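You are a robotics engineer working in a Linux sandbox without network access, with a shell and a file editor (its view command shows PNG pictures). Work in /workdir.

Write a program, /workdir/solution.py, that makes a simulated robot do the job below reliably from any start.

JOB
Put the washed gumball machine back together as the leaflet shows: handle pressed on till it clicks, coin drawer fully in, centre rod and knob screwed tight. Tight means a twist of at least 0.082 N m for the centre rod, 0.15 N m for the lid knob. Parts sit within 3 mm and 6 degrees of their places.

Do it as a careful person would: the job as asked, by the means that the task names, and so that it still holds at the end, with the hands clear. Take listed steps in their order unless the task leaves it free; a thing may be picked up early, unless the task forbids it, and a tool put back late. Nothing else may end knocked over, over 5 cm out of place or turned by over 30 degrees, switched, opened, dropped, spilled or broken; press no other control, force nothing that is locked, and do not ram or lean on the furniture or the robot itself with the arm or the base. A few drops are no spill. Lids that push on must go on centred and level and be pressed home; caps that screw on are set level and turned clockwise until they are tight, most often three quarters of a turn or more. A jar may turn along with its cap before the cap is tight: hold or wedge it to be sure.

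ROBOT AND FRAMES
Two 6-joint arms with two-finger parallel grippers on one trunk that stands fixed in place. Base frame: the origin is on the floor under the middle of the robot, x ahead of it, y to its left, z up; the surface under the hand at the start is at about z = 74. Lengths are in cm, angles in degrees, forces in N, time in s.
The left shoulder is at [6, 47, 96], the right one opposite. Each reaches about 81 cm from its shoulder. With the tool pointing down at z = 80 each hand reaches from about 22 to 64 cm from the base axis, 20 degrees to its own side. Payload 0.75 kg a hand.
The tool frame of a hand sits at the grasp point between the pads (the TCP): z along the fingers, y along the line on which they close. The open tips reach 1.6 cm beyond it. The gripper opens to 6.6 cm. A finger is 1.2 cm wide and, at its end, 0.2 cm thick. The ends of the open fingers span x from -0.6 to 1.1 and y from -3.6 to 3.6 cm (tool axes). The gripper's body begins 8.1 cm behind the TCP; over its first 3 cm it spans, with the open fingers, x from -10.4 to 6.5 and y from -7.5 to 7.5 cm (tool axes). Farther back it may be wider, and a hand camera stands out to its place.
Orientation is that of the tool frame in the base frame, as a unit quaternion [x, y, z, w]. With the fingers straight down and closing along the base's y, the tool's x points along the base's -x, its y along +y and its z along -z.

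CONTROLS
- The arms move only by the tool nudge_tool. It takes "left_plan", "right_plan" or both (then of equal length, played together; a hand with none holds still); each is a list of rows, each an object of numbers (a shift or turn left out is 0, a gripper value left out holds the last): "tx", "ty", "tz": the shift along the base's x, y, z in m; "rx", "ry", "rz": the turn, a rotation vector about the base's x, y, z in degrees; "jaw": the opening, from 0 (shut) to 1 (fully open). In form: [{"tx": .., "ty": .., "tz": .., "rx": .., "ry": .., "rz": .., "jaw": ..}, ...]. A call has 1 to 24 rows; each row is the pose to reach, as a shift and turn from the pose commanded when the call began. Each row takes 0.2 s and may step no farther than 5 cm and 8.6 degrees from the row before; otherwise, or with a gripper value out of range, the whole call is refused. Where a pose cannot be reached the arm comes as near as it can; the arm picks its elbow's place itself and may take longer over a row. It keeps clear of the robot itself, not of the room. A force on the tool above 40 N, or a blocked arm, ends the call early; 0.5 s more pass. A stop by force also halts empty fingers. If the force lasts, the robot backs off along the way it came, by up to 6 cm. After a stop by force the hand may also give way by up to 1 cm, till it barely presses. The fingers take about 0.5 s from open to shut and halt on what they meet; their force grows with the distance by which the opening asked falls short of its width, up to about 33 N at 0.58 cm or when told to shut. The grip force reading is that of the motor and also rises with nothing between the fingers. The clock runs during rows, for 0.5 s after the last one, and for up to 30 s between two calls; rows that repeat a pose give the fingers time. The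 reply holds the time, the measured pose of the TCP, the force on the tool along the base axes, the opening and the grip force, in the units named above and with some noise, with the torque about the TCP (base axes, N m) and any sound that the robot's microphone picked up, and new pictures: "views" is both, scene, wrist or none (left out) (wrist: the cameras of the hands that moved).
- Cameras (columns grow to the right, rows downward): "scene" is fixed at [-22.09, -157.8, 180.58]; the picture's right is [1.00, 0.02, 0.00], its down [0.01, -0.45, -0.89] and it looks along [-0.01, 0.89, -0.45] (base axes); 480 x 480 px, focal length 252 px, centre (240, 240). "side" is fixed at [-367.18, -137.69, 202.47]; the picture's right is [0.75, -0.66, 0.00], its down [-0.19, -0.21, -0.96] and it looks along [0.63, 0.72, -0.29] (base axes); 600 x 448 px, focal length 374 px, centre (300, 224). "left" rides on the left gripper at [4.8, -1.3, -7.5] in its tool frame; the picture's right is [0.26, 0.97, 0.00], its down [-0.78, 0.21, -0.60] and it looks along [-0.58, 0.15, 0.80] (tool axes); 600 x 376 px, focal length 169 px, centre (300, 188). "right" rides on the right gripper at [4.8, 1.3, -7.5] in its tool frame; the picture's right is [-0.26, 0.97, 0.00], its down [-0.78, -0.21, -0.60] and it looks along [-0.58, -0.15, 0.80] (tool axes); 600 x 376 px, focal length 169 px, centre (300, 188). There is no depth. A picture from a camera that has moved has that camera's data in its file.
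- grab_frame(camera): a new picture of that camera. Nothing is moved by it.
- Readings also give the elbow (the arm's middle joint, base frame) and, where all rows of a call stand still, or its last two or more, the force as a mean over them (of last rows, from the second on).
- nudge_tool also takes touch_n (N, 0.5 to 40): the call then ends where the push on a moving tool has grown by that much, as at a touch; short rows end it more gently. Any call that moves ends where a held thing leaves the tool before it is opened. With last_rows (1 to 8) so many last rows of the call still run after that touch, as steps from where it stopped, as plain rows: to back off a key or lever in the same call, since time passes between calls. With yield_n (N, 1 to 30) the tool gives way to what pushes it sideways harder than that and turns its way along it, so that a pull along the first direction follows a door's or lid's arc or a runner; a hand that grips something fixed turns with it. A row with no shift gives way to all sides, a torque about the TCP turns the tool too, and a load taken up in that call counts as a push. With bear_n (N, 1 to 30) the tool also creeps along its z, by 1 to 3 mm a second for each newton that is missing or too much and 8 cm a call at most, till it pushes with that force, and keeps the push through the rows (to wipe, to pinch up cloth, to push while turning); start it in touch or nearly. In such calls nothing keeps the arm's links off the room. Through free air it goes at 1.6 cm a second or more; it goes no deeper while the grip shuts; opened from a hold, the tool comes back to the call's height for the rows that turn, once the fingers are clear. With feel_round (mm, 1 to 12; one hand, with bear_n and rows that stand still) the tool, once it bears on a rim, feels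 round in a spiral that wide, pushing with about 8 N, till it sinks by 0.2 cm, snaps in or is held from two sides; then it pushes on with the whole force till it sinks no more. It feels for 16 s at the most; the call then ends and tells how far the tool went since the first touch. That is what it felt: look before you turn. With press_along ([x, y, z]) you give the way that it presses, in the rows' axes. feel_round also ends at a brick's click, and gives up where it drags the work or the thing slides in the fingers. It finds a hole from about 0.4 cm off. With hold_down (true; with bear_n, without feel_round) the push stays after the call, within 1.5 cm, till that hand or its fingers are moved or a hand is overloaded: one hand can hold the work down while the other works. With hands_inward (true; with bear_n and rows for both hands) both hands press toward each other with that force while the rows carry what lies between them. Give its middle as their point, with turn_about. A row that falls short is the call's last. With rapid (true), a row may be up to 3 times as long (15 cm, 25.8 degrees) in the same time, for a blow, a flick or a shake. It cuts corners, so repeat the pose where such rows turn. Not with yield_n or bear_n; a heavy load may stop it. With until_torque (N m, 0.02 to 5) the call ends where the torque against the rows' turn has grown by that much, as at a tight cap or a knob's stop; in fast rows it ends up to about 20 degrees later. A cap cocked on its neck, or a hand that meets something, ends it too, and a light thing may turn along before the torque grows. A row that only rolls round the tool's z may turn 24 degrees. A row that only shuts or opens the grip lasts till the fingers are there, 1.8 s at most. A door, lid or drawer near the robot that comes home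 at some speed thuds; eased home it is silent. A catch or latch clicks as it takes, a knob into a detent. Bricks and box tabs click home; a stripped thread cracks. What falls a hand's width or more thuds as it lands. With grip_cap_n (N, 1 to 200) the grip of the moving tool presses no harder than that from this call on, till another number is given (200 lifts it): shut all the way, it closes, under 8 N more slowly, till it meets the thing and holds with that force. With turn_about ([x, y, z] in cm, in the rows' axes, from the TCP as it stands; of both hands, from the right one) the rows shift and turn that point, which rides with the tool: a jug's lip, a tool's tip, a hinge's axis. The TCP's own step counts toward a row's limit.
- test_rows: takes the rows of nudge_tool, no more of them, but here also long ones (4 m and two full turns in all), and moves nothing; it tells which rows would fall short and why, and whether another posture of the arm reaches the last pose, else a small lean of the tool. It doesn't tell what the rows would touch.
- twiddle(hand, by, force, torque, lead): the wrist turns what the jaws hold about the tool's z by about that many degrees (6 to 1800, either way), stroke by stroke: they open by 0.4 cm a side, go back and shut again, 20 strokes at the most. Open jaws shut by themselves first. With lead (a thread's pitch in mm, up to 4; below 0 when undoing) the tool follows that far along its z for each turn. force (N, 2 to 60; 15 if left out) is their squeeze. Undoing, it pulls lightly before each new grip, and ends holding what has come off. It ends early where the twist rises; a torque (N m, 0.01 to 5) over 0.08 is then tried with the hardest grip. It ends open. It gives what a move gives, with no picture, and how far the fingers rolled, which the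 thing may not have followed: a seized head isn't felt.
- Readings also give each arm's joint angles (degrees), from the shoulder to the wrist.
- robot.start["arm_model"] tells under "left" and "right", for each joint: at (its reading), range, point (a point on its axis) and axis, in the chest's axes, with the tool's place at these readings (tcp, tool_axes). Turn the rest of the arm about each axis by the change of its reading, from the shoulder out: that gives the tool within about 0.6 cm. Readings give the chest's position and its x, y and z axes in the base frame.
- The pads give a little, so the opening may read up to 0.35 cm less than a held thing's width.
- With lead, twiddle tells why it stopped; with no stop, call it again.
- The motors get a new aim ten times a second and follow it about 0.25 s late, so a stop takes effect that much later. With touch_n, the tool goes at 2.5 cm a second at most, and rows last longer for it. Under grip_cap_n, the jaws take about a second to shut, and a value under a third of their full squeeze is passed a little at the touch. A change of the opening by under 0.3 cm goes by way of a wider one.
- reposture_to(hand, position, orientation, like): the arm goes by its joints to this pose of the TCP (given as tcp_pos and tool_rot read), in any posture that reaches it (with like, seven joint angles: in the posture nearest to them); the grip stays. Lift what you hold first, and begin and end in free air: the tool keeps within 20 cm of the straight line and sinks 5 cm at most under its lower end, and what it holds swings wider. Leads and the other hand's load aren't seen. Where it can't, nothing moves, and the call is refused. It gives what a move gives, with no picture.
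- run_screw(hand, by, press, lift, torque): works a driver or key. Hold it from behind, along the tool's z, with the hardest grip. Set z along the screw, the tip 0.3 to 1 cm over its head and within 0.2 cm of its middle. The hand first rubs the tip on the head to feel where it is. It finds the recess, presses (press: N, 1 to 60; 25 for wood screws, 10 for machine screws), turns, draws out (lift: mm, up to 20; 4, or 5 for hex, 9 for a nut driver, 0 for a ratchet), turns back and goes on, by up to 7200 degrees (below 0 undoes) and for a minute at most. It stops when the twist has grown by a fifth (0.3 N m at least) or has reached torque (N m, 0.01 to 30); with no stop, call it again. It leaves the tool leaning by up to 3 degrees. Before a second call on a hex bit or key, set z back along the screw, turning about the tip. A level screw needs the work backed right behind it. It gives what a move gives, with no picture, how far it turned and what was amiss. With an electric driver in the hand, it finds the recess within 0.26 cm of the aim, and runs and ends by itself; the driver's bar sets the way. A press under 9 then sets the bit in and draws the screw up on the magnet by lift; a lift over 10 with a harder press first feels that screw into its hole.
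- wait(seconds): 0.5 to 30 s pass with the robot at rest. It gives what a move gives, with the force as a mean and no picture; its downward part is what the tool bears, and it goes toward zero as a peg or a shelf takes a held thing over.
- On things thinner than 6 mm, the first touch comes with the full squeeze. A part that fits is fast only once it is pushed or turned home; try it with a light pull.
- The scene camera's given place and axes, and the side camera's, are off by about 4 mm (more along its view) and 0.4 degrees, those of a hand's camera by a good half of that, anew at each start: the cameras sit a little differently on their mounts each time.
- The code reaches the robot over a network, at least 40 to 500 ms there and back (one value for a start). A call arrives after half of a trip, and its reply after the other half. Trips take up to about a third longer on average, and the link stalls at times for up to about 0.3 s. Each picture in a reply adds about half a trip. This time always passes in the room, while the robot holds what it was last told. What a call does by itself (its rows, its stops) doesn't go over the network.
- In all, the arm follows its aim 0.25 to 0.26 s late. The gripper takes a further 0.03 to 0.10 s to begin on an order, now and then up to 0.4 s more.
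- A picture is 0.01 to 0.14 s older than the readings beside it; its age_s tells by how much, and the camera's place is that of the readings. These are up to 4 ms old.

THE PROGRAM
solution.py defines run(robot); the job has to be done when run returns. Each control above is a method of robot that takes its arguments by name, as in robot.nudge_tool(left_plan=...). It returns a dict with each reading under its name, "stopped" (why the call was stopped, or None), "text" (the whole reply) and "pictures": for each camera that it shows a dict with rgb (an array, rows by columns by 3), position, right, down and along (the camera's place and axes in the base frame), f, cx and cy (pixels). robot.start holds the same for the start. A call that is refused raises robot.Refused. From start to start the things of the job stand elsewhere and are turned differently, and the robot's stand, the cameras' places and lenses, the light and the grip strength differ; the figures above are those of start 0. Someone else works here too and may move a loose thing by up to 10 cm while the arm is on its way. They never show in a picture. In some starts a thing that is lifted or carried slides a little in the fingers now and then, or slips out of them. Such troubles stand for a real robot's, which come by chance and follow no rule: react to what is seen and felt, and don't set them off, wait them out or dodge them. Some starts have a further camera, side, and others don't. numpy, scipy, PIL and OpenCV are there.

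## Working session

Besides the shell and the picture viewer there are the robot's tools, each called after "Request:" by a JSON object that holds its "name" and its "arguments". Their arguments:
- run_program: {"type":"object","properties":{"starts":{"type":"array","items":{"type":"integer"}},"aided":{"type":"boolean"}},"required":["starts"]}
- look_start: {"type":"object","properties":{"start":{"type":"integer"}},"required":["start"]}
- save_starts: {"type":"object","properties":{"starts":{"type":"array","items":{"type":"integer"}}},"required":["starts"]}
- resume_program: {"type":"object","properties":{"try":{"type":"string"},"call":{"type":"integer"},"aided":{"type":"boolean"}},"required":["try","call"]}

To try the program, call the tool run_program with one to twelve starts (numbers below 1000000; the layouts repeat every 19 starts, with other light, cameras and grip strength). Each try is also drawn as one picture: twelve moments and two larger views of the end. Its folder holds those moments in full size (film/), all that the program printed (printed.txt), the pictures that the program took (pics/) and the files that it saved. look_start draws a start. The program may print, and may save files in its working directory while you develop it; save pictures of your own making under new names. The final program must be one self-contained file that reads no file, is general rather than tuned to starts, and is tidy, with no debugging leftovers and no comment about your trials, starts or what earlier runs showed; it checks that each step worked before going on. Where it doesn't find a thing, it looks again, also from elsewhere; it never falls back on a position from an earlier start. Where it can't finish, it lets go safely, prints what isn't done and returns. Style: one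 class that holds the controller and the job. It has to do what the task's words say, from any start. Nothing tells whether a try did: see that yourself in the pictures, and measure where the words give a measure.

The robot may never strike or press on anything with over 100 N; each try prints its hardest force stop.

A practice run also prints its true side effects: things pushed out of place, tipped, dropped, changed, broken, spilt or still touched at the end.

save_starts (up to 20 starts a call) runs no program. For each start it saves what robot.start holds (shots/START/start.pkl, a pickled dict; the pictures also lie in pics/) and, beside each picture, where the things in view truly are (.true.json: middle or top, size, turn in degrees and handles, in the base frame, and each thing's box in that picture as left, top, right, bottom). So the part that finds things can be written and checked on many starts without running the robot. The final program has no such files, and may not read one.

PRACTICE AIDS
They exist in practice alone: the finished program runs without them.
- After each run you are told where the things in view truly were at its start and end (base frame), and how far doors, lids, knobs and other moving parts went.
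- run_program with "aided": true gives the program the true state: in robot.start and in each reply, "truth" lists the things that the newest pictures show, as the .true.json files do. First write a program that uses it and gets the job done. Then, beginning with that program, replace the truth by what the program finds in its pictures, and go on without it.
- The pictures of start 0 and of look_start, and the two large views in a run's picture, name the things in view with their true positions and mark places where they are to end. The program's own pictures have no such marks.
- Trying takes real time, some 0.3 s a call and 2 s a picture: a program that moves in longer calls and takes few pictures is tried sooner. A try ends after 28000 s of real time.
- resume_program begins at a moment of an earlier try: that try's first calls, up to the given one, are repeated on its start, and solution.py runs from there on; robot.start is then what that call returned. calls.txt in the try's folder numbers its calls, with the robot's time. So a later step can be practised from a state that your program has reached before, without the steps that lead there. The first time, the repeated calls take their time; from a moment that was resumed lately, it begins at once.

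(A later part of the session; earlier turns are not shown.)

```bash
cd /workdir; cat src/h_planning.py src/i_handling.py
```

```text
    # ------------------------------------------------------------ choosing grasps and places

    @contextmanager
    def supposing(self, cleared=(), fitted=()):
        """Plans as if some loose parts were cleared away and others fitted."""
        before = self.ignored, self.fitted
        self.ignored, self.fitted = [*self.ignored, *cleared], [*self.fitted, *fitted]
        try:
            yield
        finally:
            self.ignored, self.fitted = before

    def stances(self, arm, name, tools, openings, way=4 * Z, close=(), body=None, careful=True):
        """For tool poses (places by grasps): the postures at them, backed off from them and shifted by way, and their cost."""
        q = postures(arm.side, np.stack([tools, tools @ shift(z=-4), pose(np.reshape(way, (-1, 1, 3))) @ tools], 2))
        room = np.where(np.nan_to_num(np.abs(q - q[..., :1, :]).max((-1, -2)), nan=99) < 60, leeway(q).min(-1), -99)
        cost = 4 * np.exp(-np.maximum(room, 0) / 9) + 3 * (q[..., 0, 4] < 0) + 0.0001 * q[..., 0, 3] ** 2
        cost = np.where(room > 1.5, cost, np.inf)
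        q, cost = np.where((cost[0] <= cost[1])[..., None, None], q[0], q[1]), cost.min(0)
        tips = carry(tools, [(-0.1, 0, 1.56), (0.85, 0, 1.56)])[..., 2].min(-1) - np.abs(tools[..., 2, 1]) * openings / 2
        cost[tips < self.estimate[36] - 0.1] = np.inf
        obstacles = self.obstacles([name], close, body) if careful else self.obstacles(PARTS, ())[1:]
        for opening in np.unique(openings):
            good = np.isfinite(cost) & (openings == opening)
            if good.any():
                free = self.clearance(arm, q[good], hand_balls(arm.side, opening), obstacles, alone=True)[1].min((1, 2))
                cost[good] += np.where(free > 0.2, 3 * np.exp(-np.maximum(free, 0) / 0.7), np.inf)
        return q, cost

    def takings(self, arm, name, places, choice, body=None):
        """Stances for taking a part from the table, or from where it lies askew in the machine."""
        close = ['body'] + self.fitted if self.in_machine(name) else []
        q, cost = self.stances(arm, name, places[:, None] @ choice.approach, choice.opening, self.way_out(name), close, body)
        return q, cost + choice.cost

    def way_out(self, name):
        """The shift that frees a part from where it lies."""
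        if not self.in_machine(name):
            return Z * (5 if name == 'rod' else 3)
        body, door = self.where('body'), ENTRIES[name]
        out = (inverse(body) @ self.where(name) - PARTS[name].seat)[:3, 3] @ door.way
        return body[:3, :3] @ door.way * max(door.clear + 2 - out, 2)

    def seatings(self, arm, name, body, turns, tools, openings):
        """Stances with a part in its seat, for each turn of that seat and each pose of the tool on the part."""
        machine, way = ['body'] + self.fitted, body[:3, :3] @ ENTRIES[name].way * (ENTRIES[name].clear + 2)
        q, cost = self.stances(arm, name, (body @ turns @ PARTS[name].seat)[:, None] @ tools, openings, way, machine, body)
        cost[self.room_for(name, pose(np.outer([0, 0.5, 1], way)) @ body @ PARTS[name].seat, machine).min() < 0.4] = np.inf
        return q, cost + np.nan_to_num(stiffness_cost(q[..., 0, :]) / 2)

    def fittings(self, arm, name, body):
        """For each final grasp of a part: the best turn of its seat, the postures there, and their cost."""
        choice, turns = GRASPS[name][GRASPS[name].final], symmetries(name)
        q, cost = self.seatings(arm, name, body, turns, choice.tool, choice.opening)
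        if name == 'globe':  # the hand must also be able to make up for the globe's sagging
            contact = spin(Z, choice.about) @ pose(GLOBE_RIM)
            sagged = contact @ spin(X, 9) @ inverse(contact) @ choice.tool
            cost = np.clip(self.seatings(arm, name, body, turns, sagged, choice.opening)[1], cost, cost + 6)
        if name in THREADS:
            cost += np.nan_to_num(SIDES[arm.side] * q[..., 0, 5] / 150 + 1) * (choice.lean == 0)
        if name == 'handle':
            for n, k in zip(*np.nonzero(np.isfinite(cost))):
                cost[n, k] += max(self.plan_brace(self.other(arm), body, q[n, k, 0]).cost - 6, 0)
        best, each = cost.argmin(0), np.arange(len(choice))
        return turns[best], q[best, each], cost[best, each]

    def plan_brace(self, arm, body, busy):
        """How this arm can hold the body by its wall while the other one has the posture busy."""
        choice = GRASPS['body'][GRASPS['body'].tool[:, 1, 3] > -3]
        q, cost = (v[0] for v in self.stances(arm, 'body', (body @ choice.tool)[None], choice.opening, Z, self.fitted, body))
        cost += choice.cost + 3 * (np.abs(choice.tool[:, 0, 3]) > 3)
        theirs, sizes = arm_balls(self.other(arm).side, busy, hand_balls(self.other(arm).side, 4))
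        for k in np.flatnonzero(np.isfinite(cost)):
            own, radii = arm_balls(arm.side, q[k], hand_balls(arm.side, 3))
            apart = (norm(own[..., None, :] - theirs) - sizes - radii[:, None]).min()
            cost[k] += 8 * np.exp(2 - apart) if apart > 2 else np.inf
        k = cost.argmin()
        return SimpleNamespace(arm=arm, grasp=choice[k], postures=q[k], before=q[k, 1], cost=cost[k])

    def plan_fitting(self, name, body, places=None):
        """For each place of a part, the cheapest way to take it from there into the machine in one grasp."""
        places, choice = self.where(name)[None] if places is None else places, GRASPS[name][GRASPS[name].final]
        plans = [SimpleNamespace(cost=np.inf)] * len(places)
        for arm in self.arms.values():
            turns, there, cost = self.fittings(arm, name, body)
            cost += [self.setbacks.count((arm.side, grasp.tool.tobytes())) for grasp in choice]
            good = np.argsort(cost + choice.cost)[:min(np.isfinite(cost).sum(), 5000 // len(places))]
            q, total = self.takings(arm, name, places, choice[good]) if len(good) else ((), ())
            for n, row in enumerate(total):
                k = (row + cost[good]).argmin()
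                if row[k] + cost[good[k]] < plans[n].cost:
                    plans[n] = SimpleNamespace(arm=arm, grasp=choice[good[k]], before=q[n, k, 1], turn=turns[good[k]],
                                               there=there[good[k], 2], cost=row[k] + cost[good[k]])
        return plans

    def room_for(self, name, places, skip=()):
        """How far a part would be from other things at each of these places."""
        balls = balls_of(PARTS[name].solids)
        points = carry(places, balls[:, :3])
        return np.min([(distance_to(block, carry(inverse(place), points)) - balls[:, 3]).min(-1)
                       for place, block, _ in self.obstacles([name, *skip])[1:]], 0)

    def plan_move(self, name, body, avoid=np.zeros((0, 3))):
        """The best way to put a part down elsewhere, from where it can go into the machine; avoid lists circles (x, y, radius).
        A tumbled part is brought as near to standing as one grasp allows."""
        lies = [lie for lie in PARTS[name].lies if (self.tumbled(name) if is_tumbled(lie) else name != 'rod')]
        plans = (self.plan_laying(name, lie, body, avoid) for lie in lies)
        return next((plan for plan in plans if np.isfinite(plan.cost)), SimpleNamespace(cost=np.inf))

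    def plan_laying(self, name, lie, body, avoid):
        x, y, angle = self.random.uniform((22, -60, 0), (66, 60, 360), (3000, 3)).T
        places, size = shift(x, y, self.estimate[36]) @ spin(Z, angle), max(PARTS[name].reach, LOOKS[name].radius)
        near = np.min([norm(places[:, :2, 3] - shoulder(side)[:2]) for side in SIDES], 0)
        places = places[(near > 22) & (near < 62) & self.on_table(places, size)]
        room = np.minimum(self.room_for(name, places @ lie), (norm(places[:, None, :2, 3] - avoid[:, :2]) - avoid[:, 2]).min(1, initial=99) - size)
        keep = np.flatnonzero(room > 1.5)[:700 if name in SIDE_PARTS and not is_tumbled(lie) else 200]
        if not len(keep):
            return SimpleNamespace(cost=np.inf)
        places, plans = places[keep] @ lie, []
        if is_tumbled(lie) and name != 'rod':
            righting = GRASPS[name][np.abs(GRASPS[name].lean) < 55]
            later = np.min([self.takings(arm, name, places, righting)[1].min(1) for arm in self.arms.values()], 0)
        else:
            later = [plan.cost for plan in self.plan_fitting(name, body, places)]
        later = np.minimum(later, 14 + 0.1 * np.abs(places[:, 1, 3]))
        later += 3 * np.exp(-room[keep] / 2) + 0.02 * norm((places - self.where(name))[:, :3, 3])
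        for arm in self.arms.values():
            q, cost = (v[0] for v in self.takings(arm, name, self.where(name)[None], GRASPS[name]))
            good = np.argsort(cost)[:min(np.isfinite(cost).sum(), 24)]
            best = np.argsort(later + np.maximum(norm(places[:, :2, 3] - shoulder(arm.side)[:2]) - 60, 0) ** 2 / 12)[:150]
            if len(good):
                there, total = self.stances(arm, name, places[best, None] @ GRASPS[name].tool[good], GRASPS[name].opening[good])
                total += cost[good] + later[best, None]
                n, k = np.unravel_index(total.argmin(), total.shape)
                plans.append(SimpleNamespace(arm=arm, grasp=GRASPS[name][good[k]], before=q[good[k], 1], target=places[best[n]],
                                             there=there[n, k, 2], cost=total[n, k]))
        return min(plans, key=lambda plan: plan.cost, default=SimpleNamespace(cost=np.inf))

    def plan_return(self, arm):
        """Where the held part can be stood back, as near as may be to where it came from, and the posture above that."""
        name, home = arm.held, self.homes[arm.held]
        steps = self.random.normal(0, (8, 8, 50), (500, 3)) * np.linspace(0, 1.5, 500)[:, None]
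        places = shift(*steps[:, :2].T) @ pose(home[:3, 3]) @ spin(Z, steps[:, 2]) @ pose(-home[:3, 3]) @ home
        q, cost = (v[:, 0] for v in self.stances(arm, name, places[:, None] @ inverse(arm.hold), np.array([arm.gap + 1.8]), close=['rest']))
        cost += 0.3 * norm(steps[:, :2]) + 0.01 * np.abs(steps[:, 2]) + np.nan_to_num(0.01 * norm(q[:, 2] - self.angles(arm)))
        cost[1:] += 20 * ((self.room_for(name, places) < 1) | ~self.on_table(places, LOOKS[name].radius) | (name == 'rod'))[1:]
        return places[cost.argmin()], q[cost.argmin(), 2]

    def hindrances(self, name, body=None):
        """What it costs at best to take a part, or to fit it into the body at this pose, if loose parts may be cleared away.
        Also gives those parts, and circles to keep them out of."""
        def best():
            options = [(arm, *self.fittings(arm, name, body)[1:]) if body is not None else
                       (arm, *[v[0] for v in self.takings(arm, name, self.where(name)[None], GRASPS[name])]) for arm in self.arms.values()]
            return min(((cost.min(), arm, q[cost.argmin()]) for arm, q, cost in options), key=lambda option: option[0])

        cost = best()[0]
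        loose = [other for other in self.lying() if other not in (name, 'body', 'rod', 'rest', *self.ignored)]
        with self.supposing(loose):
            cleared, arm, q = best() if cost > 5 else (cost, None, None)
            if cleared + 4 >= cost:
                return cost, [], np.zeros((0, 3))
            busy = [(arm, q)]
            if name == 'handle' and body is not None:
                busy.append((self.other(arm), self.plan_brace(self.other(arm), body, q[0]).postures))
        balls = [np.c_[arm_balls(arm.side, q, hand_balls(arm.side, 5))] for arm, postures in busy for q in postures]
        if body is not None:
            door = ENTRIES[name]
            balls += [balls_at(name, body @ pose(door.way * out) @ PARTS[name].seat) for out in np.linspace(0, door.clear + 2, 3)]
        balls = np.concatenate(balls)
        hits = [other for other in loose if self.gap_to(other, balls[:, :3], balls[:, 3]) < 1]
        return cleared + sum(map(CLEARING.get, hits)), hits, balls[balls[:, 2] - balls[:, 3] < TABLE + 10][:, [0, 1, 3]]

    def shut_in(self, name, body):
        """By how much a part is harder to take with the machine at this pose than without it."""
        if name in self.ignored or norm((self.where(name) - body)[:2, 3]) > 26:
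            return 0
        beside, alone = (min(self.takings(arm, name, self.where(name)[None], GRASPS[name], there)[1].min(initial=25)
                             for arm in self.arms.values()) for there in (body, shift(z=-99) @ body))
        return max(beside - alone - 1, 0)

    def ease_of_fitting(self, name, bodies):
        """Rough cost of fitting a part for each pose of the body, with a price for having to put it down on the way."""
        choice, door, costs = GRASPS[name][GRASPS[name].final], ENTRIES[name], []
        for arm in self.arms.values():
            taking = np.minimum(self.takings(arm, name, self.where(name)[None], choice)[1], 5 + choice.cost)
            fitting = self.stances(arm, name, (bodies @ PARTS[name].seat)[:, None] @ choice.tool, choice.opening,
                                   bodies[:, :3, :3] @ door.way * (door.clear + 2), careful=False)[1]
            costs.append((taking + fitting).min(1))
        return np.minimum(np.min(costs, 0), 30)

    def gap_to(self, name, middles, radii):
        """How far a part is from a set of balls, or from each of several sets."""
        own = carry(inverse(self.where(name)), middles)
        return np.min([(distance_to(block, own) - radii).min(-1) for block in PARTS[name].solids], 0)

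    def in_the_way(self, bodies):
        """For each loose part, whether the body with what is fitted to it would come too near it at these poses."""
        balls = np.concatenate([balls_at(name, PARTS[name].seat) for name in ['body'] + self.fitted])
        balls = balls[balls[:, 2] < 4]
        return {name: self.gap_to(name, carry(bodies, balls[:, :3]), balls[:, 3]) < (2.8 if name in ('globe', 'rest') else 1.8)
                for name in self.lying() if name != 'body'}

    def plan_station(self, names):
        """Where the body should stand for fitting these parts: its poses on the way there, and the parts in that way."""
        now, sides = self.where('body'), [name for name in names if name in SIDE_PARTS]
        x, y, angle = grid(np.arange(31, 58, 2.5), np.arange(-21, 22, 3.5), np.arange(-180, 180, 15) if sides else [0, -20, 20])
        steps = np.r_[np.zeros((1, 3)), np.c_[x - now[0, 3], y - now[1, 3], angle]]
        bodies = shift(*steps[:, :2].T) @ now @ spin(Z, steps[:, 2])
        near, far = np.sort([norm(bodies[:, :2, 3] - shoulder(side)[:2]) for side in SIDES], 0)
        cost = (np.maximum(near - 51, 0) ** 2 / 6 + np.maximum(far - 59, 0) ** 2 / 20) * (0.25 if sides else 1)
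        cost += 0.04 * norm(steps[:, :2]) + 0.006 * np.abs(steps[:, 2]) + steps.any(1) * (2.5 + 99 * ~self.on_table(bodies, 7))
        for name in SIDE_PARTS:
            if name not in self.fitted:
                cost += self.ease_of_fitting(name, bodies) * (1 if name in names else 0.15)
        blocked = self.in_the_way(bodies)
        rough = cost + sum(CLEARING[name] * hit for name, hit in blocked.items()) * steps.any(1)
        best = SimpleNamespace(cost=np.inf)
        for k in np.argsort(rough)[:120]:
            if rough[k] >= best.cost:
                break
            options = self.ways_to(steps[k])
            station = min(options, key=lambda option: option.cost)
            station = SimpleNamespace(cost=cost[k] + station.cost, hits=station.hits, options=options)
            for n, name in enumerate(names):
                with self.supposing(station.hits, names[:n]):
                    if station.cost < best.cost:
                        station.cost += self.shut_in(name, bodies[k])
                    if station.cost < best.cost and name in sides:
                        station.cost += np.clip(self.hindrances(name, bodies[k])[0] - 3, 0, 20)
            best = min(best, station, key=lambda option: option.cost)
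        for option in best.options if len(best.options) > 1 else ():
            with self.supposing(option.hits):
                option.cost += 0.3 * self.plan_drag(option.way).cost
        return min(best.options, key=lambda option: option.cost)

    def ways_to(self, step):
        """Ways to shift and turn the body by a step (x, y, angle), at once or one first, with the parts that are in each way."""
        now, options = self.where('body'), []
        if not step.any():
            return [SimpleNamespace(cost=0, way=now[None], hits=[])]
        even = np.linspace(0, 1, 2 + int(norm(step[:2]) / 1.5 + abs(step[2]) / 10))
        early, late = np.clip([2 * even, 2 * even - 1], 0, 1)
        for shifted, turned in ((even, even), (even, late), (early, late), (even, early)):
            way = shift(*np.outer(step[:2], shifted)) @ now @ spin(Z, turned * step[2])
            hits = [name for name, hit in self.in_the_way(way).items() if hit[1:].sum() > hit[0] * min(3, len(way) - 1)]
            options.append(SimpleNamespace(cost=sum(map(CLEARING.get, hits)), way=way, hits=hits))
        return options

    def plan_drag(self, way):
        """The grasp on the body's wall that takes it farthest along its way."""
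        plans, choice = [], GRASPS['body']
        choice = choice[choice.tool[:, 1, 3] > -3] if 'chute' in self.fitted else choice
        for arm in self.arms.values():
            tools = way[:, None] @ choice.tool
            with self.supposing(self.fitted):
                q, cost = self.stances(arm, 'body', tools, choice.opening, Z)
            cost[0] = self.stances(arm, 'body', tools[:1], choice.opening, Z, self.fitted)[1][0]
            smooth = np.abs(np.diff(q[:, :, 0], axis=0, prepend=q[:1, :, 0])).max(-1) < 40
            good = np.cumprod(np.isfinite(cost) & smooth, 0).astype(bool)
            total = np.where(good, cost + stiffness_cost(q[:, :, 0]), 0).max(0) + choice.cost + 20 * (1 - good.mean(0)) + 99 * ~good[1]
            k = total.argmin()
            plans.append(SimpleNamespace(arm=arm, grasp=choice[k], before=q[0, k, 1], way=way[good[:, k]], cost=total[k]))
        return min(plans, key=lambda plan: plan.cost)

    def on_table(self, places, radius):
        return look_up(self.table_room, ((places[:, :2, 3] - CELLS[0, 0, :2]) / CELL)[:, ::-1]) >= radius

    # ------------------------------------------------------------ picking up and putting down

    def sight(self, arm, name, doubt=None, needed=True):
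        """Takes a picture and gives the part's pose; doubt tells how far it may have been pushed since the last look."""
        if doubt:
            self.new_spot(name, self.where(name), doubt)
        view = arm.view = self.picture(arm)
        if arm.held:
            self.check_held(view)
        if name in self.turn_evidence and not self.in_machine(name):
            self.check_turn(view, name)
        place, spot = self.measure(view, name), self.spots[name]
        if place is None and name == 'body' and arm.held not in HANGING:
            self.new_spot(name, self.where(name), (0.9, 0.9, 7))
            place = self.measure(view, name)
        if place is None:
            self.spots[name] = spot
            if needed:
                self.absences += [(name, self.where(name)[:3, 3])] * (name != 'body' and (name not in self.homes or self.in_machine(name)))
                self.lose(name, 'is not where it was')
        if not arm.job:
            self.watch(view, name)
        return self.where(name) if place is None else place

    def check_held(self, view, doubt=None):
        arm = self.arms[view.side]
        if not self.measure_held(view, doubt) and arm.gap < 0.6 * arm.held_gap:
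            self.lose_hold(arm)

    def take(self, name, plan):
        """Shuts the fingers on a part."""
        arm, grasp, self.views = plan.arm, plan.grasp, []
        if not self.other(arm).held:
            self.park(self.other(arm))
        self.travel(arm, plan.before, grasp.opening)
        for back in (1.8, 0):
            place = self.sight(arm, name) @ grasp.approach @ inverse(grasp.tool)
            if self.lost and not self.other(arm).held:
                raise RuntimeError('something has been moved')
            self.slide(arm, place @ grasp.tool @ shift(z=-back))
        self.settle(arm, place @ grasp.tool, within=0.08, tries=5)
        self.touched.add(name)
        if grasp.skew:  # gently at first, since a hard pinch on a slant would shoot the part away
            self.grip(arm, 0, 4)
        self.grip(arm, 0, 7 if grasp.skew and arm.gap > grasp.width + 0.25 else 200)
        arm.grasp = grasp
        if not max(-0.45, 0.05 - grasp.width) < arm.gap - grasp.width < (0.8 if name in ('body', 'ring') else 0.35 + abs(grasp.skew) / 18):
            self.absences += [(name, self.where(name)[:3, 3])] * bool(self.in_machine(name))
            self.lose(name, 'was missed')
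        pinch = pose(grasp.pinch)
        astray = step_between(pinch, inverse(self.tool(arm)) @ place @ grasp.tool @ pinch)
        if name != 'body':
            astray *= (1, 0, 1, 0, 1, 0)  # the fingers centre and square a light part
        if name == 'ring':
            astray[1] = np.sign(inverse(grasp.tool)[1, 3]) * min(grasp.width - arm.gap, 0) / 2  # a finger may rest on its ledge
        arm.hold = moved(pinch, astray) @ inverse(grasp.tool @ pinch)
        arm.held, arm.held_gap, arm.clearness = name, arm.gap, 0.6
        if grasp.skew and arm.gap > grasp.width + 0.05:  # it has jammed before it was turned square
            view, unturned = self.picture(arm), step_between(arm.hold, inverse(grasp.approach))
            fits = [self.fit_held(view, hold, spread(0.15, 2.5)) for hold in moved(arm.hold, np.outer(np.linspace(0, 1, 6), unturned))]
            arm.hold = max(fits, key=lambda found: found.evidence).hold

    def pick(self, name, plan):
        arm, way = plan.arm, self.way_out(name)
        home = self.homes.get(name) if self.in_machine(name) else self.where(name)
        self.take(name, plan)
        self.homes[name] = home
        self.turn_evidence.pop(name, None)
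        self.slide(arm, pose(way) @ self.tool(arm), pace=1, free=False)
        self.check_held(self.picture(arm), GRIPPED)

    def let_go(self, arm, spare=1.8, back=4):
        """Takes the load off the arm, opens the fingers and backs off."""
        self.follow(arm, self.angles(arm)[None], free=False)
        arm.held = arm.job = None
        self.grip(arm, arm.gap + spare)
        tools = self.tool(arm) @ shift(z=-np.linspace(0, back, 9))
        within_reach = np.cumprod(leeway(posture_near(arm.side, tools, self.angles(arm))) > -8).sum()
        self.slide(arm, tools[max(within_reach - 1, 0)], free=False)

    def put_down(self, arm, target, near):
        """Stands the held part on the table; near is a posture like the one needed above the target."""
        name = arm.held
        self.travel(arm, posture_near(arm.side, shift(z=3) @ target @ inverse(arm.hold), near))
        self.check_held(self.picture(arm))
        self.slide(arm, shift(z=0.5) @ target @ inverse(arm.hold), pace=1)
        self.slide(arm, shift(z=-0.2) @ target @ inverse(arm.hold), pace=0.3, free=False)
        self.new_spot(name, self.tool(arm) @ arm.hold, (0.4, 0.4, 4), nearest_lie(name, target))
        self.let_go(arm)
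        self.sight(arm, name)

    def move(self, name, plan):
        """Puts a part down elsewhere on the table."""
        if not np.isfinite(plan.cost):
            raise RuntimeError('the %s is out of reach' % PARTS[name].title)
        self.pick(name, plan)
        self.put_down(plan.arm, plan.target, plan.there)

    def drag(self, plan):
        """Draws the body over the table by its wall; it is too heavy to lift."""
        arm = plan.arm
        self.take('body', plan)
        for leg in np.array_split(plan.way[1:], -(-len(plan.way[1:]) // 5)):
            hold, path = arm.hold, [self.angles(arm)]
            for place in leg:
                path.append(posture_near(arm.side, place @ inverse(hold), path[-1]))
            going = self.follow(arm, self.paced(arm, np.array(path), 1), free=False)
            if not (self.measure_held(self.picture(arm), spread(0.3, 0.3, 0.1, 1.5, 1.5, 6)) and going):
                break
        now = self.tool(arm) @ arm.hold
        if 0.7 < norm((leg[-1] - now)[:2, 3]) < 3:
            self.slide(arm, shift(*1.6 * (leg[-1] - now)[:2, 3]) @ self.tool(arm), pace=1, free=False)
        self.new_spot('body', self.tool(arm) @ arm.hold, (0.6, 0.6, 6))
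        self.let_go(arm, 2)
        self.sight(arm, 'body')

    def bring_body(self, names):
        """Clears the way and drags the body to where these parts are easy to fit."""
        for _ in range(5):
            station = self.plan_station(names)
            if len(station.way) < 2:
                return
            _, hits, circles = self.hindrances('body')
            circles = np.r_[circles, np.c_[station.way[:, :2, 3], np.full(len(station.way), SWEEP)]]
            for name in dict.fromkeys(station.hits + hits):
                self.move(name, self.plan_move(name, station.way[-1], circles))
            plan = self.plan_drag(station.way)
            if len(plan.way) < 2:
                raise RuntimeError('the body is out of reach')
            self.drag(plan)
            if norm((self.where('body') - station.way[-1])[:2, 3]) < 1.5 and abs(heading(inverse(self.where('body')) @ station.way[-1])) < 10:
                return

    def make_room(self, name, body=None):
        """Clears away what hinders taking a part, or fitting it into the body."""
        _, hits, circles = self.hindrances(name, body)
        for other in hits:
            self.move(other, self.plan_move(other, self.where('body'), circles))

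    def stand_up(self, name):
        for _ in range(5):
            if not self.tumbled(name):
                return
            if not PARTS[name].period and self.where(name)[2, 2] < -0.9:  # it is round, so any side can be the one to end on top
                places, grasp = self.where(name) @ spin(Z, ROUND), GRASPS[name][GRASPS[name].tool[:, 1, 2] < -0.6]
                cost = [self.takings(arm, name, places, grasp)[1].min(1) for arm in self.arms.values()]
                self.new_spot(name, places[np.min(cost, 0).argmin()], (0.3, 0.3, 3))
            self.make_room(name)
            self.move(name, self.plan_move(name, self.where('body')))
        raise RuntimeError('the %s does not stand up' % PARTS[name].title)

    def fetch(self, name):
        """Picks a part up so that it can be fitted; first clears the way, and puts it down in a better place if need be."""
        self.make_room(name, self.where('body'))
        self.make_room(name)
        if not any(np.isfinite(self.fittings(arm, name, self.where('body'))[2]).any() for arm in self.arms.values()):
            raise RuntimeError('there is no room to fit the %s' % PARTS[name].title)
        for limit in (7, 10, 14, np.inf):
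            plan = self.plan_fitting(name, self.where('body'))[0]
            if plan.cost < limit:
                break
            detour = self.plan_move(name, self.where('body'))
            if plan.cost < detour.cost + 2:
                break
            self.move(name, detour)
        if not np.isfinite(plan.cost):
            raise RuntimeError('no grasp takes the %s into the machine' % PARTS[name].title)
        self.setbacks.append((plan.arm.side, plan.grasp.tool.tobytes()))
        self.pick(name, plan)
        job = self.begin_job(name, plan)
        job.arm.hold = job.arm.hold @ spin(Z, job.grasp.about)
        if self.homes.get(name) is not None:
            self.homes[name] = self.homes[name] @ spin(Z, job.grasp.about)
        job.turn = job.turn @ job.seat @ spin(Z, job.grasp.about) @ inverse(job.seat)
        return job

    def begin_job(self, name, plan):
        plan.name, plan.door, plan.seat, plan.body, plan.arm.job = name, ENTRIES[name], PARTS[name].seat, self.where('body'), plan
        return plan
```

```bash
cd /workdir; cat src/k_finding.py src/y_job.py; cat dev/xw.py
```

```text
    # ------------------------------------------------------------ finding the parts

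    def coverage(self, places):
        return sum((clearness(view, self.camera(view), places) for view in self.views), np.zeros(len(places)))

    def overlook(self, arm, places):
        """Takes a picture from above, from where it adds most to what was seen of these places on the table."""
        self.park(self.other(arm))
        x, y, z, azimuth, roll, lean = self.random.uniform((20, -55, 20, 0, 0, 0), (68, 55, 34, 360, 360, 40), (6000, 6)).T
        tools = shift(x, y, TABLE + z) @ spin(Z, azimuth) @ spin(Y, 180 + lean) @ spin(Z, roll)
        q = postures(arm.side, tools)[0]
        tools, q = tools[leeway(q) > 6], q[leeway(q) > 6]
        gain = clearness(arm.lens, tools @ self.mount(arm), places) @ np.exp(-1.2 * self.coverage(places))
        cost = 0.25 * self.effort(arm, q) - 4 * np.log(gain + 1e-3)
        cost[self.clearance(arm, q, self.balls(arm, 0), self.obstacles())[1].min(1) < 4] = np.inf
        self.travel(arm, q[cost.argmin()], 0)
        self.views.append(self.picture(arm))

    def from_above(self, view, height=0.0, without=None):
        """Maps of a picture's tints at a height above the table, and of their weight, which is zero where known parts show."""
        camera = self.camera(view)
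        if not hasattr(view, 'tints'):
            view.tints = tints(view, camera)
        cells = CELLS + Z * (height + self.estimate[36] - TABLE)
        uv = pixels(view, carry(inverse(camera), cells))
        covered = np.zeros_like(view.mask)
        for name in self.lying() + self.fitted * (without != 'body'):
            if name not in (without, 'globe', 'ring', *self.lost):
                covered |= silhouette(view, PARTS[name].model, inverse(camera) @ self.where(name))
        weight = clearness(view, camera, cells) ** 2 * np.isfinite(view.tints[0, 0, 0])
        return np.nan_to_num(look_up(view.tints, uv)), weight * (look_up(covered, uv, cv2.INTER_NEAREST) == 0)

    def likely_places(self, name, within):
        """The places in a map at which the pictures look most like the part, with their likeness."""
        kind, match, other, seen = LOOKS[name], 0, 0, 0.03
        for view in self.views:
            tint, weight = self.from_above(view, kind.height, name)
            match += weight * np.exp(-0.5 * norm((tint - kind.tint) / kind.tolerance) ** 4)
            other += weight * (norm(tint / (0.6, 0.12, 0.12)) > 1)
            seen += weight
        match, other = match / seen, np.maximum((3 if PARTS[name].reach < 4 else 1) * match, other) / seen
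        likeness = disc_mean(match, kind.radius, kind.hole) - disc_mean(other, PARTS[name].reach + 3, PARTS[name].reach + 0.8)
        if name == 'rod':
            likeness = bar_mean(match, 10)
        peaks = within & (likeness > 0.02) & (likeness >= cv2.dilate(likeness, round_kernel(6)))
        best = np.argsort(-likeness[peaks])[:4]
        return list(zip(CELLS[peaks][best], likeness[peaks][best]))

    def examine(self, name, place, lies):
        """Fits the part near a place in the clearest pictures, in these lies and turned every way. Gives the best and its fits."""
        part, place = PARTS[name], np.r_[place[:2], TABLE]
        doubt = 1 if is_tumbled(lies[-1]) else 0.3 if name == 'rod' else 1.2 if name in ('body', 'globe', 'plate') else 0.7
        self.new_spot(name, pose(place), (doubt, doubt, 9), np.eye(4))
        near = place + np.outer([1, -1, 0, 0], X * part.reach) / 2 + np.outer([0, 0, 1, -1], Y * part.reach) / 2 + Z
        clear = np.array([clearness(view, self.camera(view), near).mean() for view in self.views])
        options = [SimpleNamespace(lie=lie, period=360 if is_tumbled(lie) else part.period or 1, angle=a, fits=[], evidence=0)
                   for lie in lies for a in np.arange(0, 360 if is_tumbled(lie) else part.period or 1, 30)]
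        for view in [self.views[k] for k in np.argsort(-clear)[:3] if clear[k] > 0.25 * clear.max()]:
            (seen,), (unsure,) = self.foresee(self.arms[view.side], view.read[None], name)
            unsure, blockers = unsure + seen_from(seen, READING_NOISE), self.blockers(view, name, seen)
            for option in options:
                turned, odd = spin(Z, option.angle) @ option.lie, is_tumbled(option.lie)
                found = fit(view, self.model_of(name), seen @ turned, seen_from(turned, unsure + odd * WOBBLE[name]), blockers)
                if found.worth > -0.5:
                    option.angle += heading(inverse(seen) @ found.seen @ inverse(turned)) / (len(option.fits) + 1)
                    option.evidence += found.evidence - 0.04 * odd * found.weight
                    option.fits.append((view, found))
            ranked, options = sorted(options, key=lambda option: -option.evidence), []
            for option in ranked:
                if len(options) < 3 + 2 * len(lies) and all(
                        o.lie is not option.lie or abs(wrap(option.angle - o.angle, o.period)) > 12 for o in options):
                    options.append(option)
        best = options[0]
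        best.worth = np.average([0] + [f.worth for _, f in best.fits], weights=[8] + [f.weight for _, f in best.fits])
        best.place = pose(place) @ spin(Z, best.angle) @ best.lie
        alone = name == 'rod' or all(o.evidence < 0.87 * best.evidence for o in options[1:])
        best.sure = best.worth > (0.45 if alone else 0.6 if len(lies) > 1 else 1)
        return best

    def identify(self, name, within):
        """Looks for a part in the pictures at hand and gives it a spot if it is there. Tells whether that is beyond doubt."""
        old, results, lies = self.spots.get(name), [], PARTS[name].lies[:None if name in self.touched else 1]
        for other in self.lying():
            if other not in (name, *self.lost):
                within = within & ~around(self.middle(other), 0.6 * (PARTS[other].reach + PARTS[name].reach))
        places = self.likely_places(name, within)
        if old and within[around(self.middle(name), 1)].any() and all(norm(place - self.middle(name)) > 1.5 for place, _ in places):
            places.append((self.middle(name), 0.1))
        places = [(*found, lies[name == 'rod':]) for found in places]
        if name == 'rod' and 'rest' in self.spots:
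            places.insert(0, (self.middle('rest'), 0.3, lies[:1]))
        for place, likeness, possible in places:
            bonus = 0.5 * min(likeness, 0.5)
            if possible and all(result.score < 0.8 + bonus for result in results):
                results.append(self.examine(name, place, possible))
                results[-1].score = results[-1].worth + bonus
        best = max(results, key=lambda result: result.score, default=None)
        if best is None or best.worth < 0.33:
            self.spots.pop(name, None)
            if old:
                self.spots[name] = old
            return False
        self.new_spot(name, best.place, (2, 2, 12), best.lie)
        self.lost.discard(name)
        self.turn_evidence.pop(name, None)
        if PARTS[name].period == 360 and not is_tumbled(best.lie):
            self.turn_evidence[name] = np.array([12., 0, 0, 0])
        for view, found in best.fits:
            if convincing(found):
                self.record(view, name, found)
        return best.sure

    def survey(self):
        """Looks over the table and finds the parts; doubtful ones count as lost, to be looked for more closely."""
        for arm in self.arms.values():
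            half = (np.abs(CELLS[..., 0] - 50) < 30) & (np.abs(CELLS[..., 1] + 28 * SIDES[arm.side]) < 34)
            for _ in range(6):
                self.overlook(arm, CELLS[::8, ::8][half[::8, ::8]])
        self.lost = {name for name in LOOKS if not self.identify(name, WORK_AREA)}

    def look_closely(self, name):
        """Tells from near views, taken from several sides, how a part lies that may have tumbled."""
        place, views = self.middle(name), []
        arm = min(self.arms.values(), key=lambda arm: norm(shoulder(arm.side) - place) + 99 * bool(arm.held))
        self.park(self.other(arm))
        for _ in range(4):
            seen_sides = sum((unit((self.camera(view)[:3, 3] - place) * (1, 1, 0)) for view in views), 0.5 * Z)
            if self.look_at(arm, place + Z, -seen_sides if name != 'rod' else Z - seen_sides / 2):
                views.append(self.picture(arm))
        self.views = views or self.views
        self.identify(name, around(place, 3))
        if name == 'rod' and self.tumbled(name):
            self.find_ends()
        if name == 'knob':
            self.find_hole(arm)

    def find_ends(self):
        """The lying rod's long edges fit as well if it is shifted along itself or turned end for end; its ends decide."""
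        model, flip, places, lead = PARTS['rod'].model, shift(z=6.775) @ spin(X, 180) @ shift(z=-6.775), [], 0
        for view in self.views:
            def evidence(seen):
                return judged(view, model, seen, NO_FACES).evidence

            (seen,), (doubt,) = self.foresee(self.arms[view.side], view.read[None], 'rod')
            doubt += self.wobble('rod')
            seen = max(fit(view, model, seen, doubt).seen @ shift(z=np.arange(-4, 4, 0.1)), key=evidence)
            for seen in (fit(view, model, seen, doubt).seen, fit(view, model, seen @ flip, seen_from(flip, doubt)).seen @ flip):
                lead += evidence(seen @ flip) - evidence(seen)
                places.append(self.camera(view) @ seen)
        middles = carry(np.array(places), 7 * Z)
        place = places[norm(middles[:, None] - middles).sum(1).argmin()]
        self.new_spot('rod', place @ flip if lead > 0 else place, (0.3, 0.3, 2))

    def find_hole(self, arm):
        """The knob's outline hardly tells its ends apart; the dark hole in its underside does."""
        flip, lead, axis = shift(z=0.9) @ spin(Y, 180) @ shift(z=-0.9), 0, self.where('knob')[:3, 2]
        for side in (3, -3) if abs(axis[2]) < 0.5 else ():
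            if self.look_at(arm, self.middle('knob') + Z, side * axis):
                self.views.append(self.picture(arm))
        for view, (sign, turned) in product(self.views, ((1, flip), (-1, np.eye(4)))):
            (seen,), (doubt,) = self.foresee(self.arms[view.side], view.read[None], 'knob')
            seen = fit(view, PARTS['knob'].model, seen @ turned, seen_from(turned, doubt + self.wobble('knob'))).seen
            facing, uv = unit(seen[:3, 3]) @ seen[:3, 2], pixels(view, carry(seen, np.array([arc(0.12, 0), arc(0.75, 0)])))
            if facing > 0.3 and not look_up(view.mask, uv, cv2.INTER_NEAREST).any():
                middle, rim = look_up(view.image, uv).mean(-1) + 5
                lead += sign * facing * np.clip(np.log(np.percentile(rim, 20) / middle.mean()) - 0.2, -0.3, 0.4)
        if lead > 0:
            self.new_spot('knob', self.where('knob') @ flip, (0.3, 0.3, 6), nearest_lie('knob', self.where('knob') @ flip))

    def find(self, name):
        """Looks for a lost part: first near its last place, then ever more widely."""
        last = next((self.middle(known) for known in (name, 'rest')[:1 + (name == 'rod')] if known in self.spots), None)
        allowed = WORK_AREA & (sum(around(place, 5) for other, place in self.absences if other == name) < 2)
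        if name in self.touched:
            allowed &= CELLS[..., 0] < self.backdrop[0, 3] + 1
        carried = name == self.under_way and name in self.homes
        if carried and norm(last - self.middle('body')) < SWEEP + 4 and allowed[around(last, 1)].any() and self.find_in_machine(name):
            return
        for radius in (8, 14, 14, 14, 24, 24, 24, 24) * (last is not None) + (200,) * 10:
            if name not in self.lost and radius > 14:
                break
            area = WORK_AREA & (last is None or around(last, radius))
            places = CELLS[area][::1 + area.sum() // 300]
            least_seen = places[(self.coverage(places) + 0.01 * norm(places - places.mean(0))).argmin()]
            self.overlook(self.arms['left' if least_seen[1] > 0 else 'right'], places)
            if self.identify(name, allowed & (last is None or around(last, radius + 6))):
                break
        if name in self.lost and not (carried and self.find_in_machine(name)):
            self.absences = []
            raise RuntimeError('the %s is nowhere to be seen' % PARTS[name].title)
        if name in self.touched and len(PARTS[name].lies) > 1 and not self.in_machine(name):
            self.look_closely(name)
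        if name == 'rest' and 'rod' in self.lying():
            self.lost.add('rod')

    def map_table(self):
        """Works out where things may be put down, and blocks off the other things that stand on the table."""
        bare, strange, seen = 0, 0, 0.003
        for view in self.views:
            tint, weight = self.from_above(view)
            bare += weight * looks_bare(tint)
            strange += weight * (norm(tint / (1.3, 0.5, 0.75)) > 1)
            seen += weight
        profile = bare[:, 90:-90].sum(1) / seen[:, 90:-90].sum(1)
        edge = np.convolve(profile, np.repeat([1, -1], 8), 'same')[:60].argmax()
        zones = [np.any([around(self.where(name)[:3, 3], PARTS[name].reach + extra) for name in self.spots], 0) for extra in (1.5, 4)]
        free = cv2.morphologyEx(((bare > 0.5 * seen) | zones[0]).astype(np.uint8), cv2.MORPH_CLOSE, round_kernel(6))
        things = ((strange > 0.6 * seen) & ~zones[1]).astype(np.uint8)
        free[:edge + 1] = things[:edge + 3] = 0
        self.table_room = CELL * cv2.distanceTransform(free, cv2.DIST_L2, 5)
        self.backdrop, self.unknown = shift(max(self.where(name)[0, 3] for name in self.spots) + 9, 0, TABLE) @ spin(Y, 25), []
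        things = cv2.morphologyEx(things, cv2.MORPH_OPEN, round_kernel(3))
        for height, cells in ((4, things), (10.5, cv2.erode(things, round_kernel(8)))):
            for i, j in product(range(0, cells.shape[0], 24), range(0, cells.shape[1], 24)):
                tile = CELLS[i:i + 24, j:j + 24][cells[i:i + 24, j:j + 24] > 0]
                if len(tile) > 8:
                    self.unknown.append(solid(*np.transpose([tile.min(0), tile.max(0)])[:2], (TABLE, TABLE + height)))

    def watch(self, view, but):
        """Notes the parts that are no longer at their places, where the picture shows bare table."""
        camera, tint = self.camera(view), None
        for name in set(self.lying()) - self.lost - {but, 'rod'}:
            kind, place = LOOKS[name], self.where(name)
            points = carry(place, arc(max(0.6 * kind.radius, kind.hole + 0.7), kind.height, pieces=16))
            if not self.in_machine(name) and norm((place - camera)[:3, 3]) < 36 and (clearness(view, camera, points) > 0.25).mean() > 0.8:
                tint = tints(view, camera) if tint is None else tint
                if looks_bare(look_up(tint, pixels(view, carry(inverse(camera), points)))).mean() > 0.6 and self.measure(view, name) is None:
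                    self.lost.add(name)
                    self.views = []

    def calibrate(self, arm):
        """Looks at the body from the postures that tell most about the arm's errors."""
        self.park(self.other(arm))
        done = []
        for _ in range(3):
            q = self.viewpoints(arm, carry(self.where('body'), 5 * Z), [19, 24, 32], [35, 50, 65, 80], margin=3)[0]
            q = q[self.random.permutation(len(q))[:120]]
            if not len(q):
                return
            seen, doubt = self.foresee(arm, self.readings_for(arm, q), 'body')
            noise = np.array([seen_from(s, READING_NOISE) + spread(0.02, 0.1) for s in seen])
            gain = np.log(np.linalg.det(np.eye(6) + np.linalg.inv(noise) @ doubt))
            done.append(q[(self.effort(arm, q) - gain + 0.15 * norm(seen[:, :3, 3]) + sum(5 * (norm(q - d) < 40) for d in done)).argmin()])
            self.travel(arm, done[-1])
            self.sight(arm, 'body')
            for name in set(self.lying()) - self.lost - {'body'}:
                if norm((self.where(name) - self.camera(arm.view))[:3, 3]) < 28:
                    self.measure(arm.view, name)

    # ------------------------------------------------------------ the job

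    def free_hand(self, arm, keep='rod'):
        """Takes a held part out of the machine and stands it back where it came from. The rod cannot stand, and is kept."""
        job, name = arm.job, arm.held
        if job and name and norm(self.offset(job)) < job.door.clear + 1.5:
            before = self.tool(arm)
            self.slide(arm, pose(job.body[:3, :3] @ job.door.way * 0.8) @ before, pace=0.3, free=False)
            if norm((self.tool(arm) - before)[:3, 3]) > 0.35:
                self.slide(arm, self.aimed(job, job.door.clear + 2), pace=0.7, free=False)
            else:
                self.new_spot(name, self.tool(arm) @ arm.hold)
                self.lost.add(name)
                name = None
        if name == 'body':
            self.new_spot(name, self.tool(arm) @ arm.hold)
            self.lost.add(name)
        if name not in (None, 'body', keep):
            self.put_down(arm, *self.plan_return(arm))
        elif name != keep and self.tool(arm)[2, 3] < TABLE + 26:
            self.let_go(arm, 1.5, 3)

    def persist(self, step, *arguments):
        """Does a step; after a setback it frees the hands, looks for what was lost and tries again."""
        for setbacks in range(8):
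            try:
                if setbacks:
                    for arm in sorted(self.arms.values(), key=lambda arm: bool(arm.held)):
                        self.free_hand(arm)
                if setbacks in (2, 5):
                    self.lost |= {'body', self.under_way} & set(self.lying())
                    self.views = []
                for name in LOOKS:
                    if name in self.lost:
                        self.find(name)
                for name in set(self.lying()) - {'rod'}:
                    self.stand_up(name)
                return step(*arguments)
            except (RuntimeError, ValueError, self.robot.Refused) as trouble:
                self.report(trouble)
        raise RuntimeError('too many setbacks')

    def report(self, trouble):
        print('Setback: %s.' % trouble)

    def assemble(self):
        self.persist(self.survey)
        self.persist(self.map_table)
        for arm in reversed(self.arms.values()):
            self.persist(self.calibrate, arm)
        for names in STAGES:
            for k, name in enumerate(names):
                self.persist(self.install, name, names[k + 1:])

    def work(self):
        """Does the job, or as much of it as it can, and ends with the hands empty and clear."""
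        try:
            self.assemble()
        except RuntimeError:
            print('Not done:', ', '.join(PARTS[name].title for names in STAGES for name in names if name not in self.fitted))
        for arm in self.arms.values():
            try:
                self.free_hand(arm, keep='')
                self.park(arm)
            except (RuntimeError, ValueError, self.robot.Refused) as trouble:
                self.report(trouble)
def run(robot): dev_run(robot,lambda me:me.work())
```

```bash
cd /workdir; grep -n "WOBBLE\|def wobble\|def tumbled" -A1 src/*.py | head -50; grep -n "def new_spot" -A22 src/g_core.py; grep -n "def measure" -A26 src/g_core.py | head -80; ls | tail -30; ls runs 2>/dev/null | tail
```

```text
src/g_core.py:10:WOBBLE = {name: spread(0.1, 2.5) * (4 if name in ('rod', 'globe') else 1) for name in PARTS}  # doubt of how a tumbled part lies
src/g_core.py-11-CLEARING = {**dict.fromkeys(PARTS, 2.5), 'globe': 4.5, 'rod': 20, 'rest': 20}  # the cost of a part's being in the way
--
src/g_core.py:221:    def tumbled(self, name):
src/g_core.py-222-        return is_tumbled(self.where(name)) and not self.in_machine(name)
--
src/g_core.py:224:    def wobble(self, name):
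src/g_core.py:225:        return seen_from(self.spots[name].lie, WOBBLE[name]) * self.tumbled(name)
src/g_core.py-226-
--
src/k_finding.py:64:                found = fit(view, self.model_of(name), seen @ turned, seen_from(turned, unsure + odd * WOBBLE[name]), blockers)
src/k_finding.py-65-                if found.worth > -0.5:
192:    def new_spot(self, name, place, doubt=(2, 2, 30), lie=None):
193-        """From now on the part counts as lying about at this pose; earlier sightings stay with its old spot."""
194-        if lie is None:
195-            lie = self.spots[name].lie if name in self.spots else PARTS[name].lies[0]
196-        flat = place @ inverse(lie)
197-        values = [flat[0, 3], flat[1, 3], heading(flat)]
198-        self.spots[name] = SimpleNamespace(at=len(self.estimate) + np.arange(3), lie=lie)
199-        self.guess, self.estimate = np.r_[self.guess, values], np.r_[self.estimate, values]
200-        self.guess_doubt = np.r_[self.guess_doubt, doubt]
201-        self.covariance = np.pad(self.covariance, (0, 3))
202-        self.covariance[-3:, -3:] = np.diag(np.square(doubt))
203-
204-    def spot_in_machine(self, name, place):
205-        """Gives a part a spot at a pose that is not flat on the table."""
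206-        self.new_spot(name, place, (0.2, 0.2, 3), spin(Z, -heading(place)) @ shift(*-place[:2, 3], -self.estimate[36]) @ place)
207-
208-    def where(self, name):
209-        if name in self.fitted:
210-            return self.where('body') @ PARTS[name].seat
211-        x, y, angle = self.estimate[self.spots[name].at]
212-        return shift(x, y, self.estimate[36]) @ spin(Z, angle) @ self.spots[name].lie
213-
214-    def middle(self, name):
314:    def measure(self, view, name):
315-        """Fits a part on the table in a picture. Gives its pose as this camera sees it, or None if it is not there."""
316-        seen, doubt = (v[0] for v in self.foresee(self.arms[view.side], view.read[None], name))
317-        doubt = 2 * (doubt + seen_from(seen, READING_NOISE)) + self.wobble(name)
318-        found = fit(view, self.model_of(name), seen, doubt, self.blockers(view, name, seen))
319-        if not convincing(found):
320-            return None
321-        self.record(view, name, found)
322-        return self.camera(view) @ found.seen
323-
324-    def check_turn(self, view, name):
325-        """A part may look much alike after a quarter or half turn. Adds up the evidence for each, till one clearly leads."""
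326-        (seen,), (doubt,) = self.foresee(self.arms[view.side], view.read[None], name)
327-        turns, blockers = spin(Z, np.arange(0, 360, 90)), self.blockers(view, name, seen)
328-        fits = [fit(view, self.model_of(name), seen @ t, seen_from(t, 2 * doubt + spread(0.2, 0.5)), blockers) for t in turns]
329-        evidence = self.turn_evidence.pop(name) + np.array([found.evidence for found in fits]) * any(map(convincing, fits))
330-        best = evidence.argmax()
331-        if evidence[best] < np.sort(evidence)[-2] + 60:
332-            self.turn_evidence[name] = np.roll(evidence, -best)
333-        if best:
334-            self.new_spot(name, self.where(name) @ turns[best], (0.7, 0.7, 6))
335-            raise RuntimeError('the %s lies another way round' % PARTS[name].title)
336-
337-    def fit_held(self, view, hold, doubt):
338-        """Fits the held part; doubt is the covariance of its pose about the fingertips, in the tool's axes."""
339-        arm = self.arms[view.side]
340-        seen = inverse(self.mount(arm)) @ hold
--
346:    def measure_held(self, view, doubt=None):
347-        """Checks how the part sits in the hand. Unless a doubt is given, it counts as moved only on clear evidence."""
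348-        arm = self.arms[view.side]
349-        best = self.fit_held(view, arm.hold, spread(0, 0) if doubt is None else doubt)
350-        rivals = [(self.fit_held(view, arm.hold, STILL), 0.08)] if doubt is None else []
351-
352-        def swivelled(axis, angles):
353-            return pose(arm.grasp.pinch) @ spin(axis, np.outer(angles, (1, -1)).ravel()) @ pose(-arm.grasp.pinch) @ arm.hold
354-
355-        if arm.held in HANGING:
356-            rivals += [(self.fit_held(view, hold, GRIPPED), 0.04) for hold in swivelled(X, [1, 3, 5.5, 8])]
357-        if best.worth < 0.75 * arm.clearness:
358-            rivals += [(self.fit_held(view, arm.hold, SLID), 0.13)]
359-            rivals += [(self.fit_held(view, hold, SWUNG), 0.16) for hold in swivelled(Y, [6, 13, 21, 30])]
360-        weight = max(best.weight, 5)
361-        best = max([(best, 0)] + rivals, key=lambda rival: rival[0].evidence - rival[1] * weight)[0]
362-        if best.worth > 0.3:
363-            arm.hold, arm.clearness = best.hold, max(best.worth, 0.5 * (arm.clearness + best.worth), 0.55)
364-        return best.worth > 0.3
365-
366-    # ------------------------------------------------------------ keeping clear
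367-
368-    def obstacles(self, skip=(), close=None, body=None):
369-        """Poses and blocks of the table, the robot's stand, what stands behind the parts, and the parts.
370-        With close, the fingers' ends may come near the table and the parts so named; body puts the machine elsewhere."""
371-        blocks = [(shift(z=self.estimate[36]), solid(200, 200, (-50, 0)), close is not None and 'close'),
372-                  (np.eye(4), solid((-30, 19), 67, (0, 84)), None), (self.backdrop, solid((0, 60), 100, 60), None)]
dev
pics
runs
shots
solution.py
src
src_029
src_031
src_035
src_037
start0
039_start18
039_start3
039_start7
039_start74
039_start98
040_start17
041_start17
042_start0
042_start12
042_start15
```

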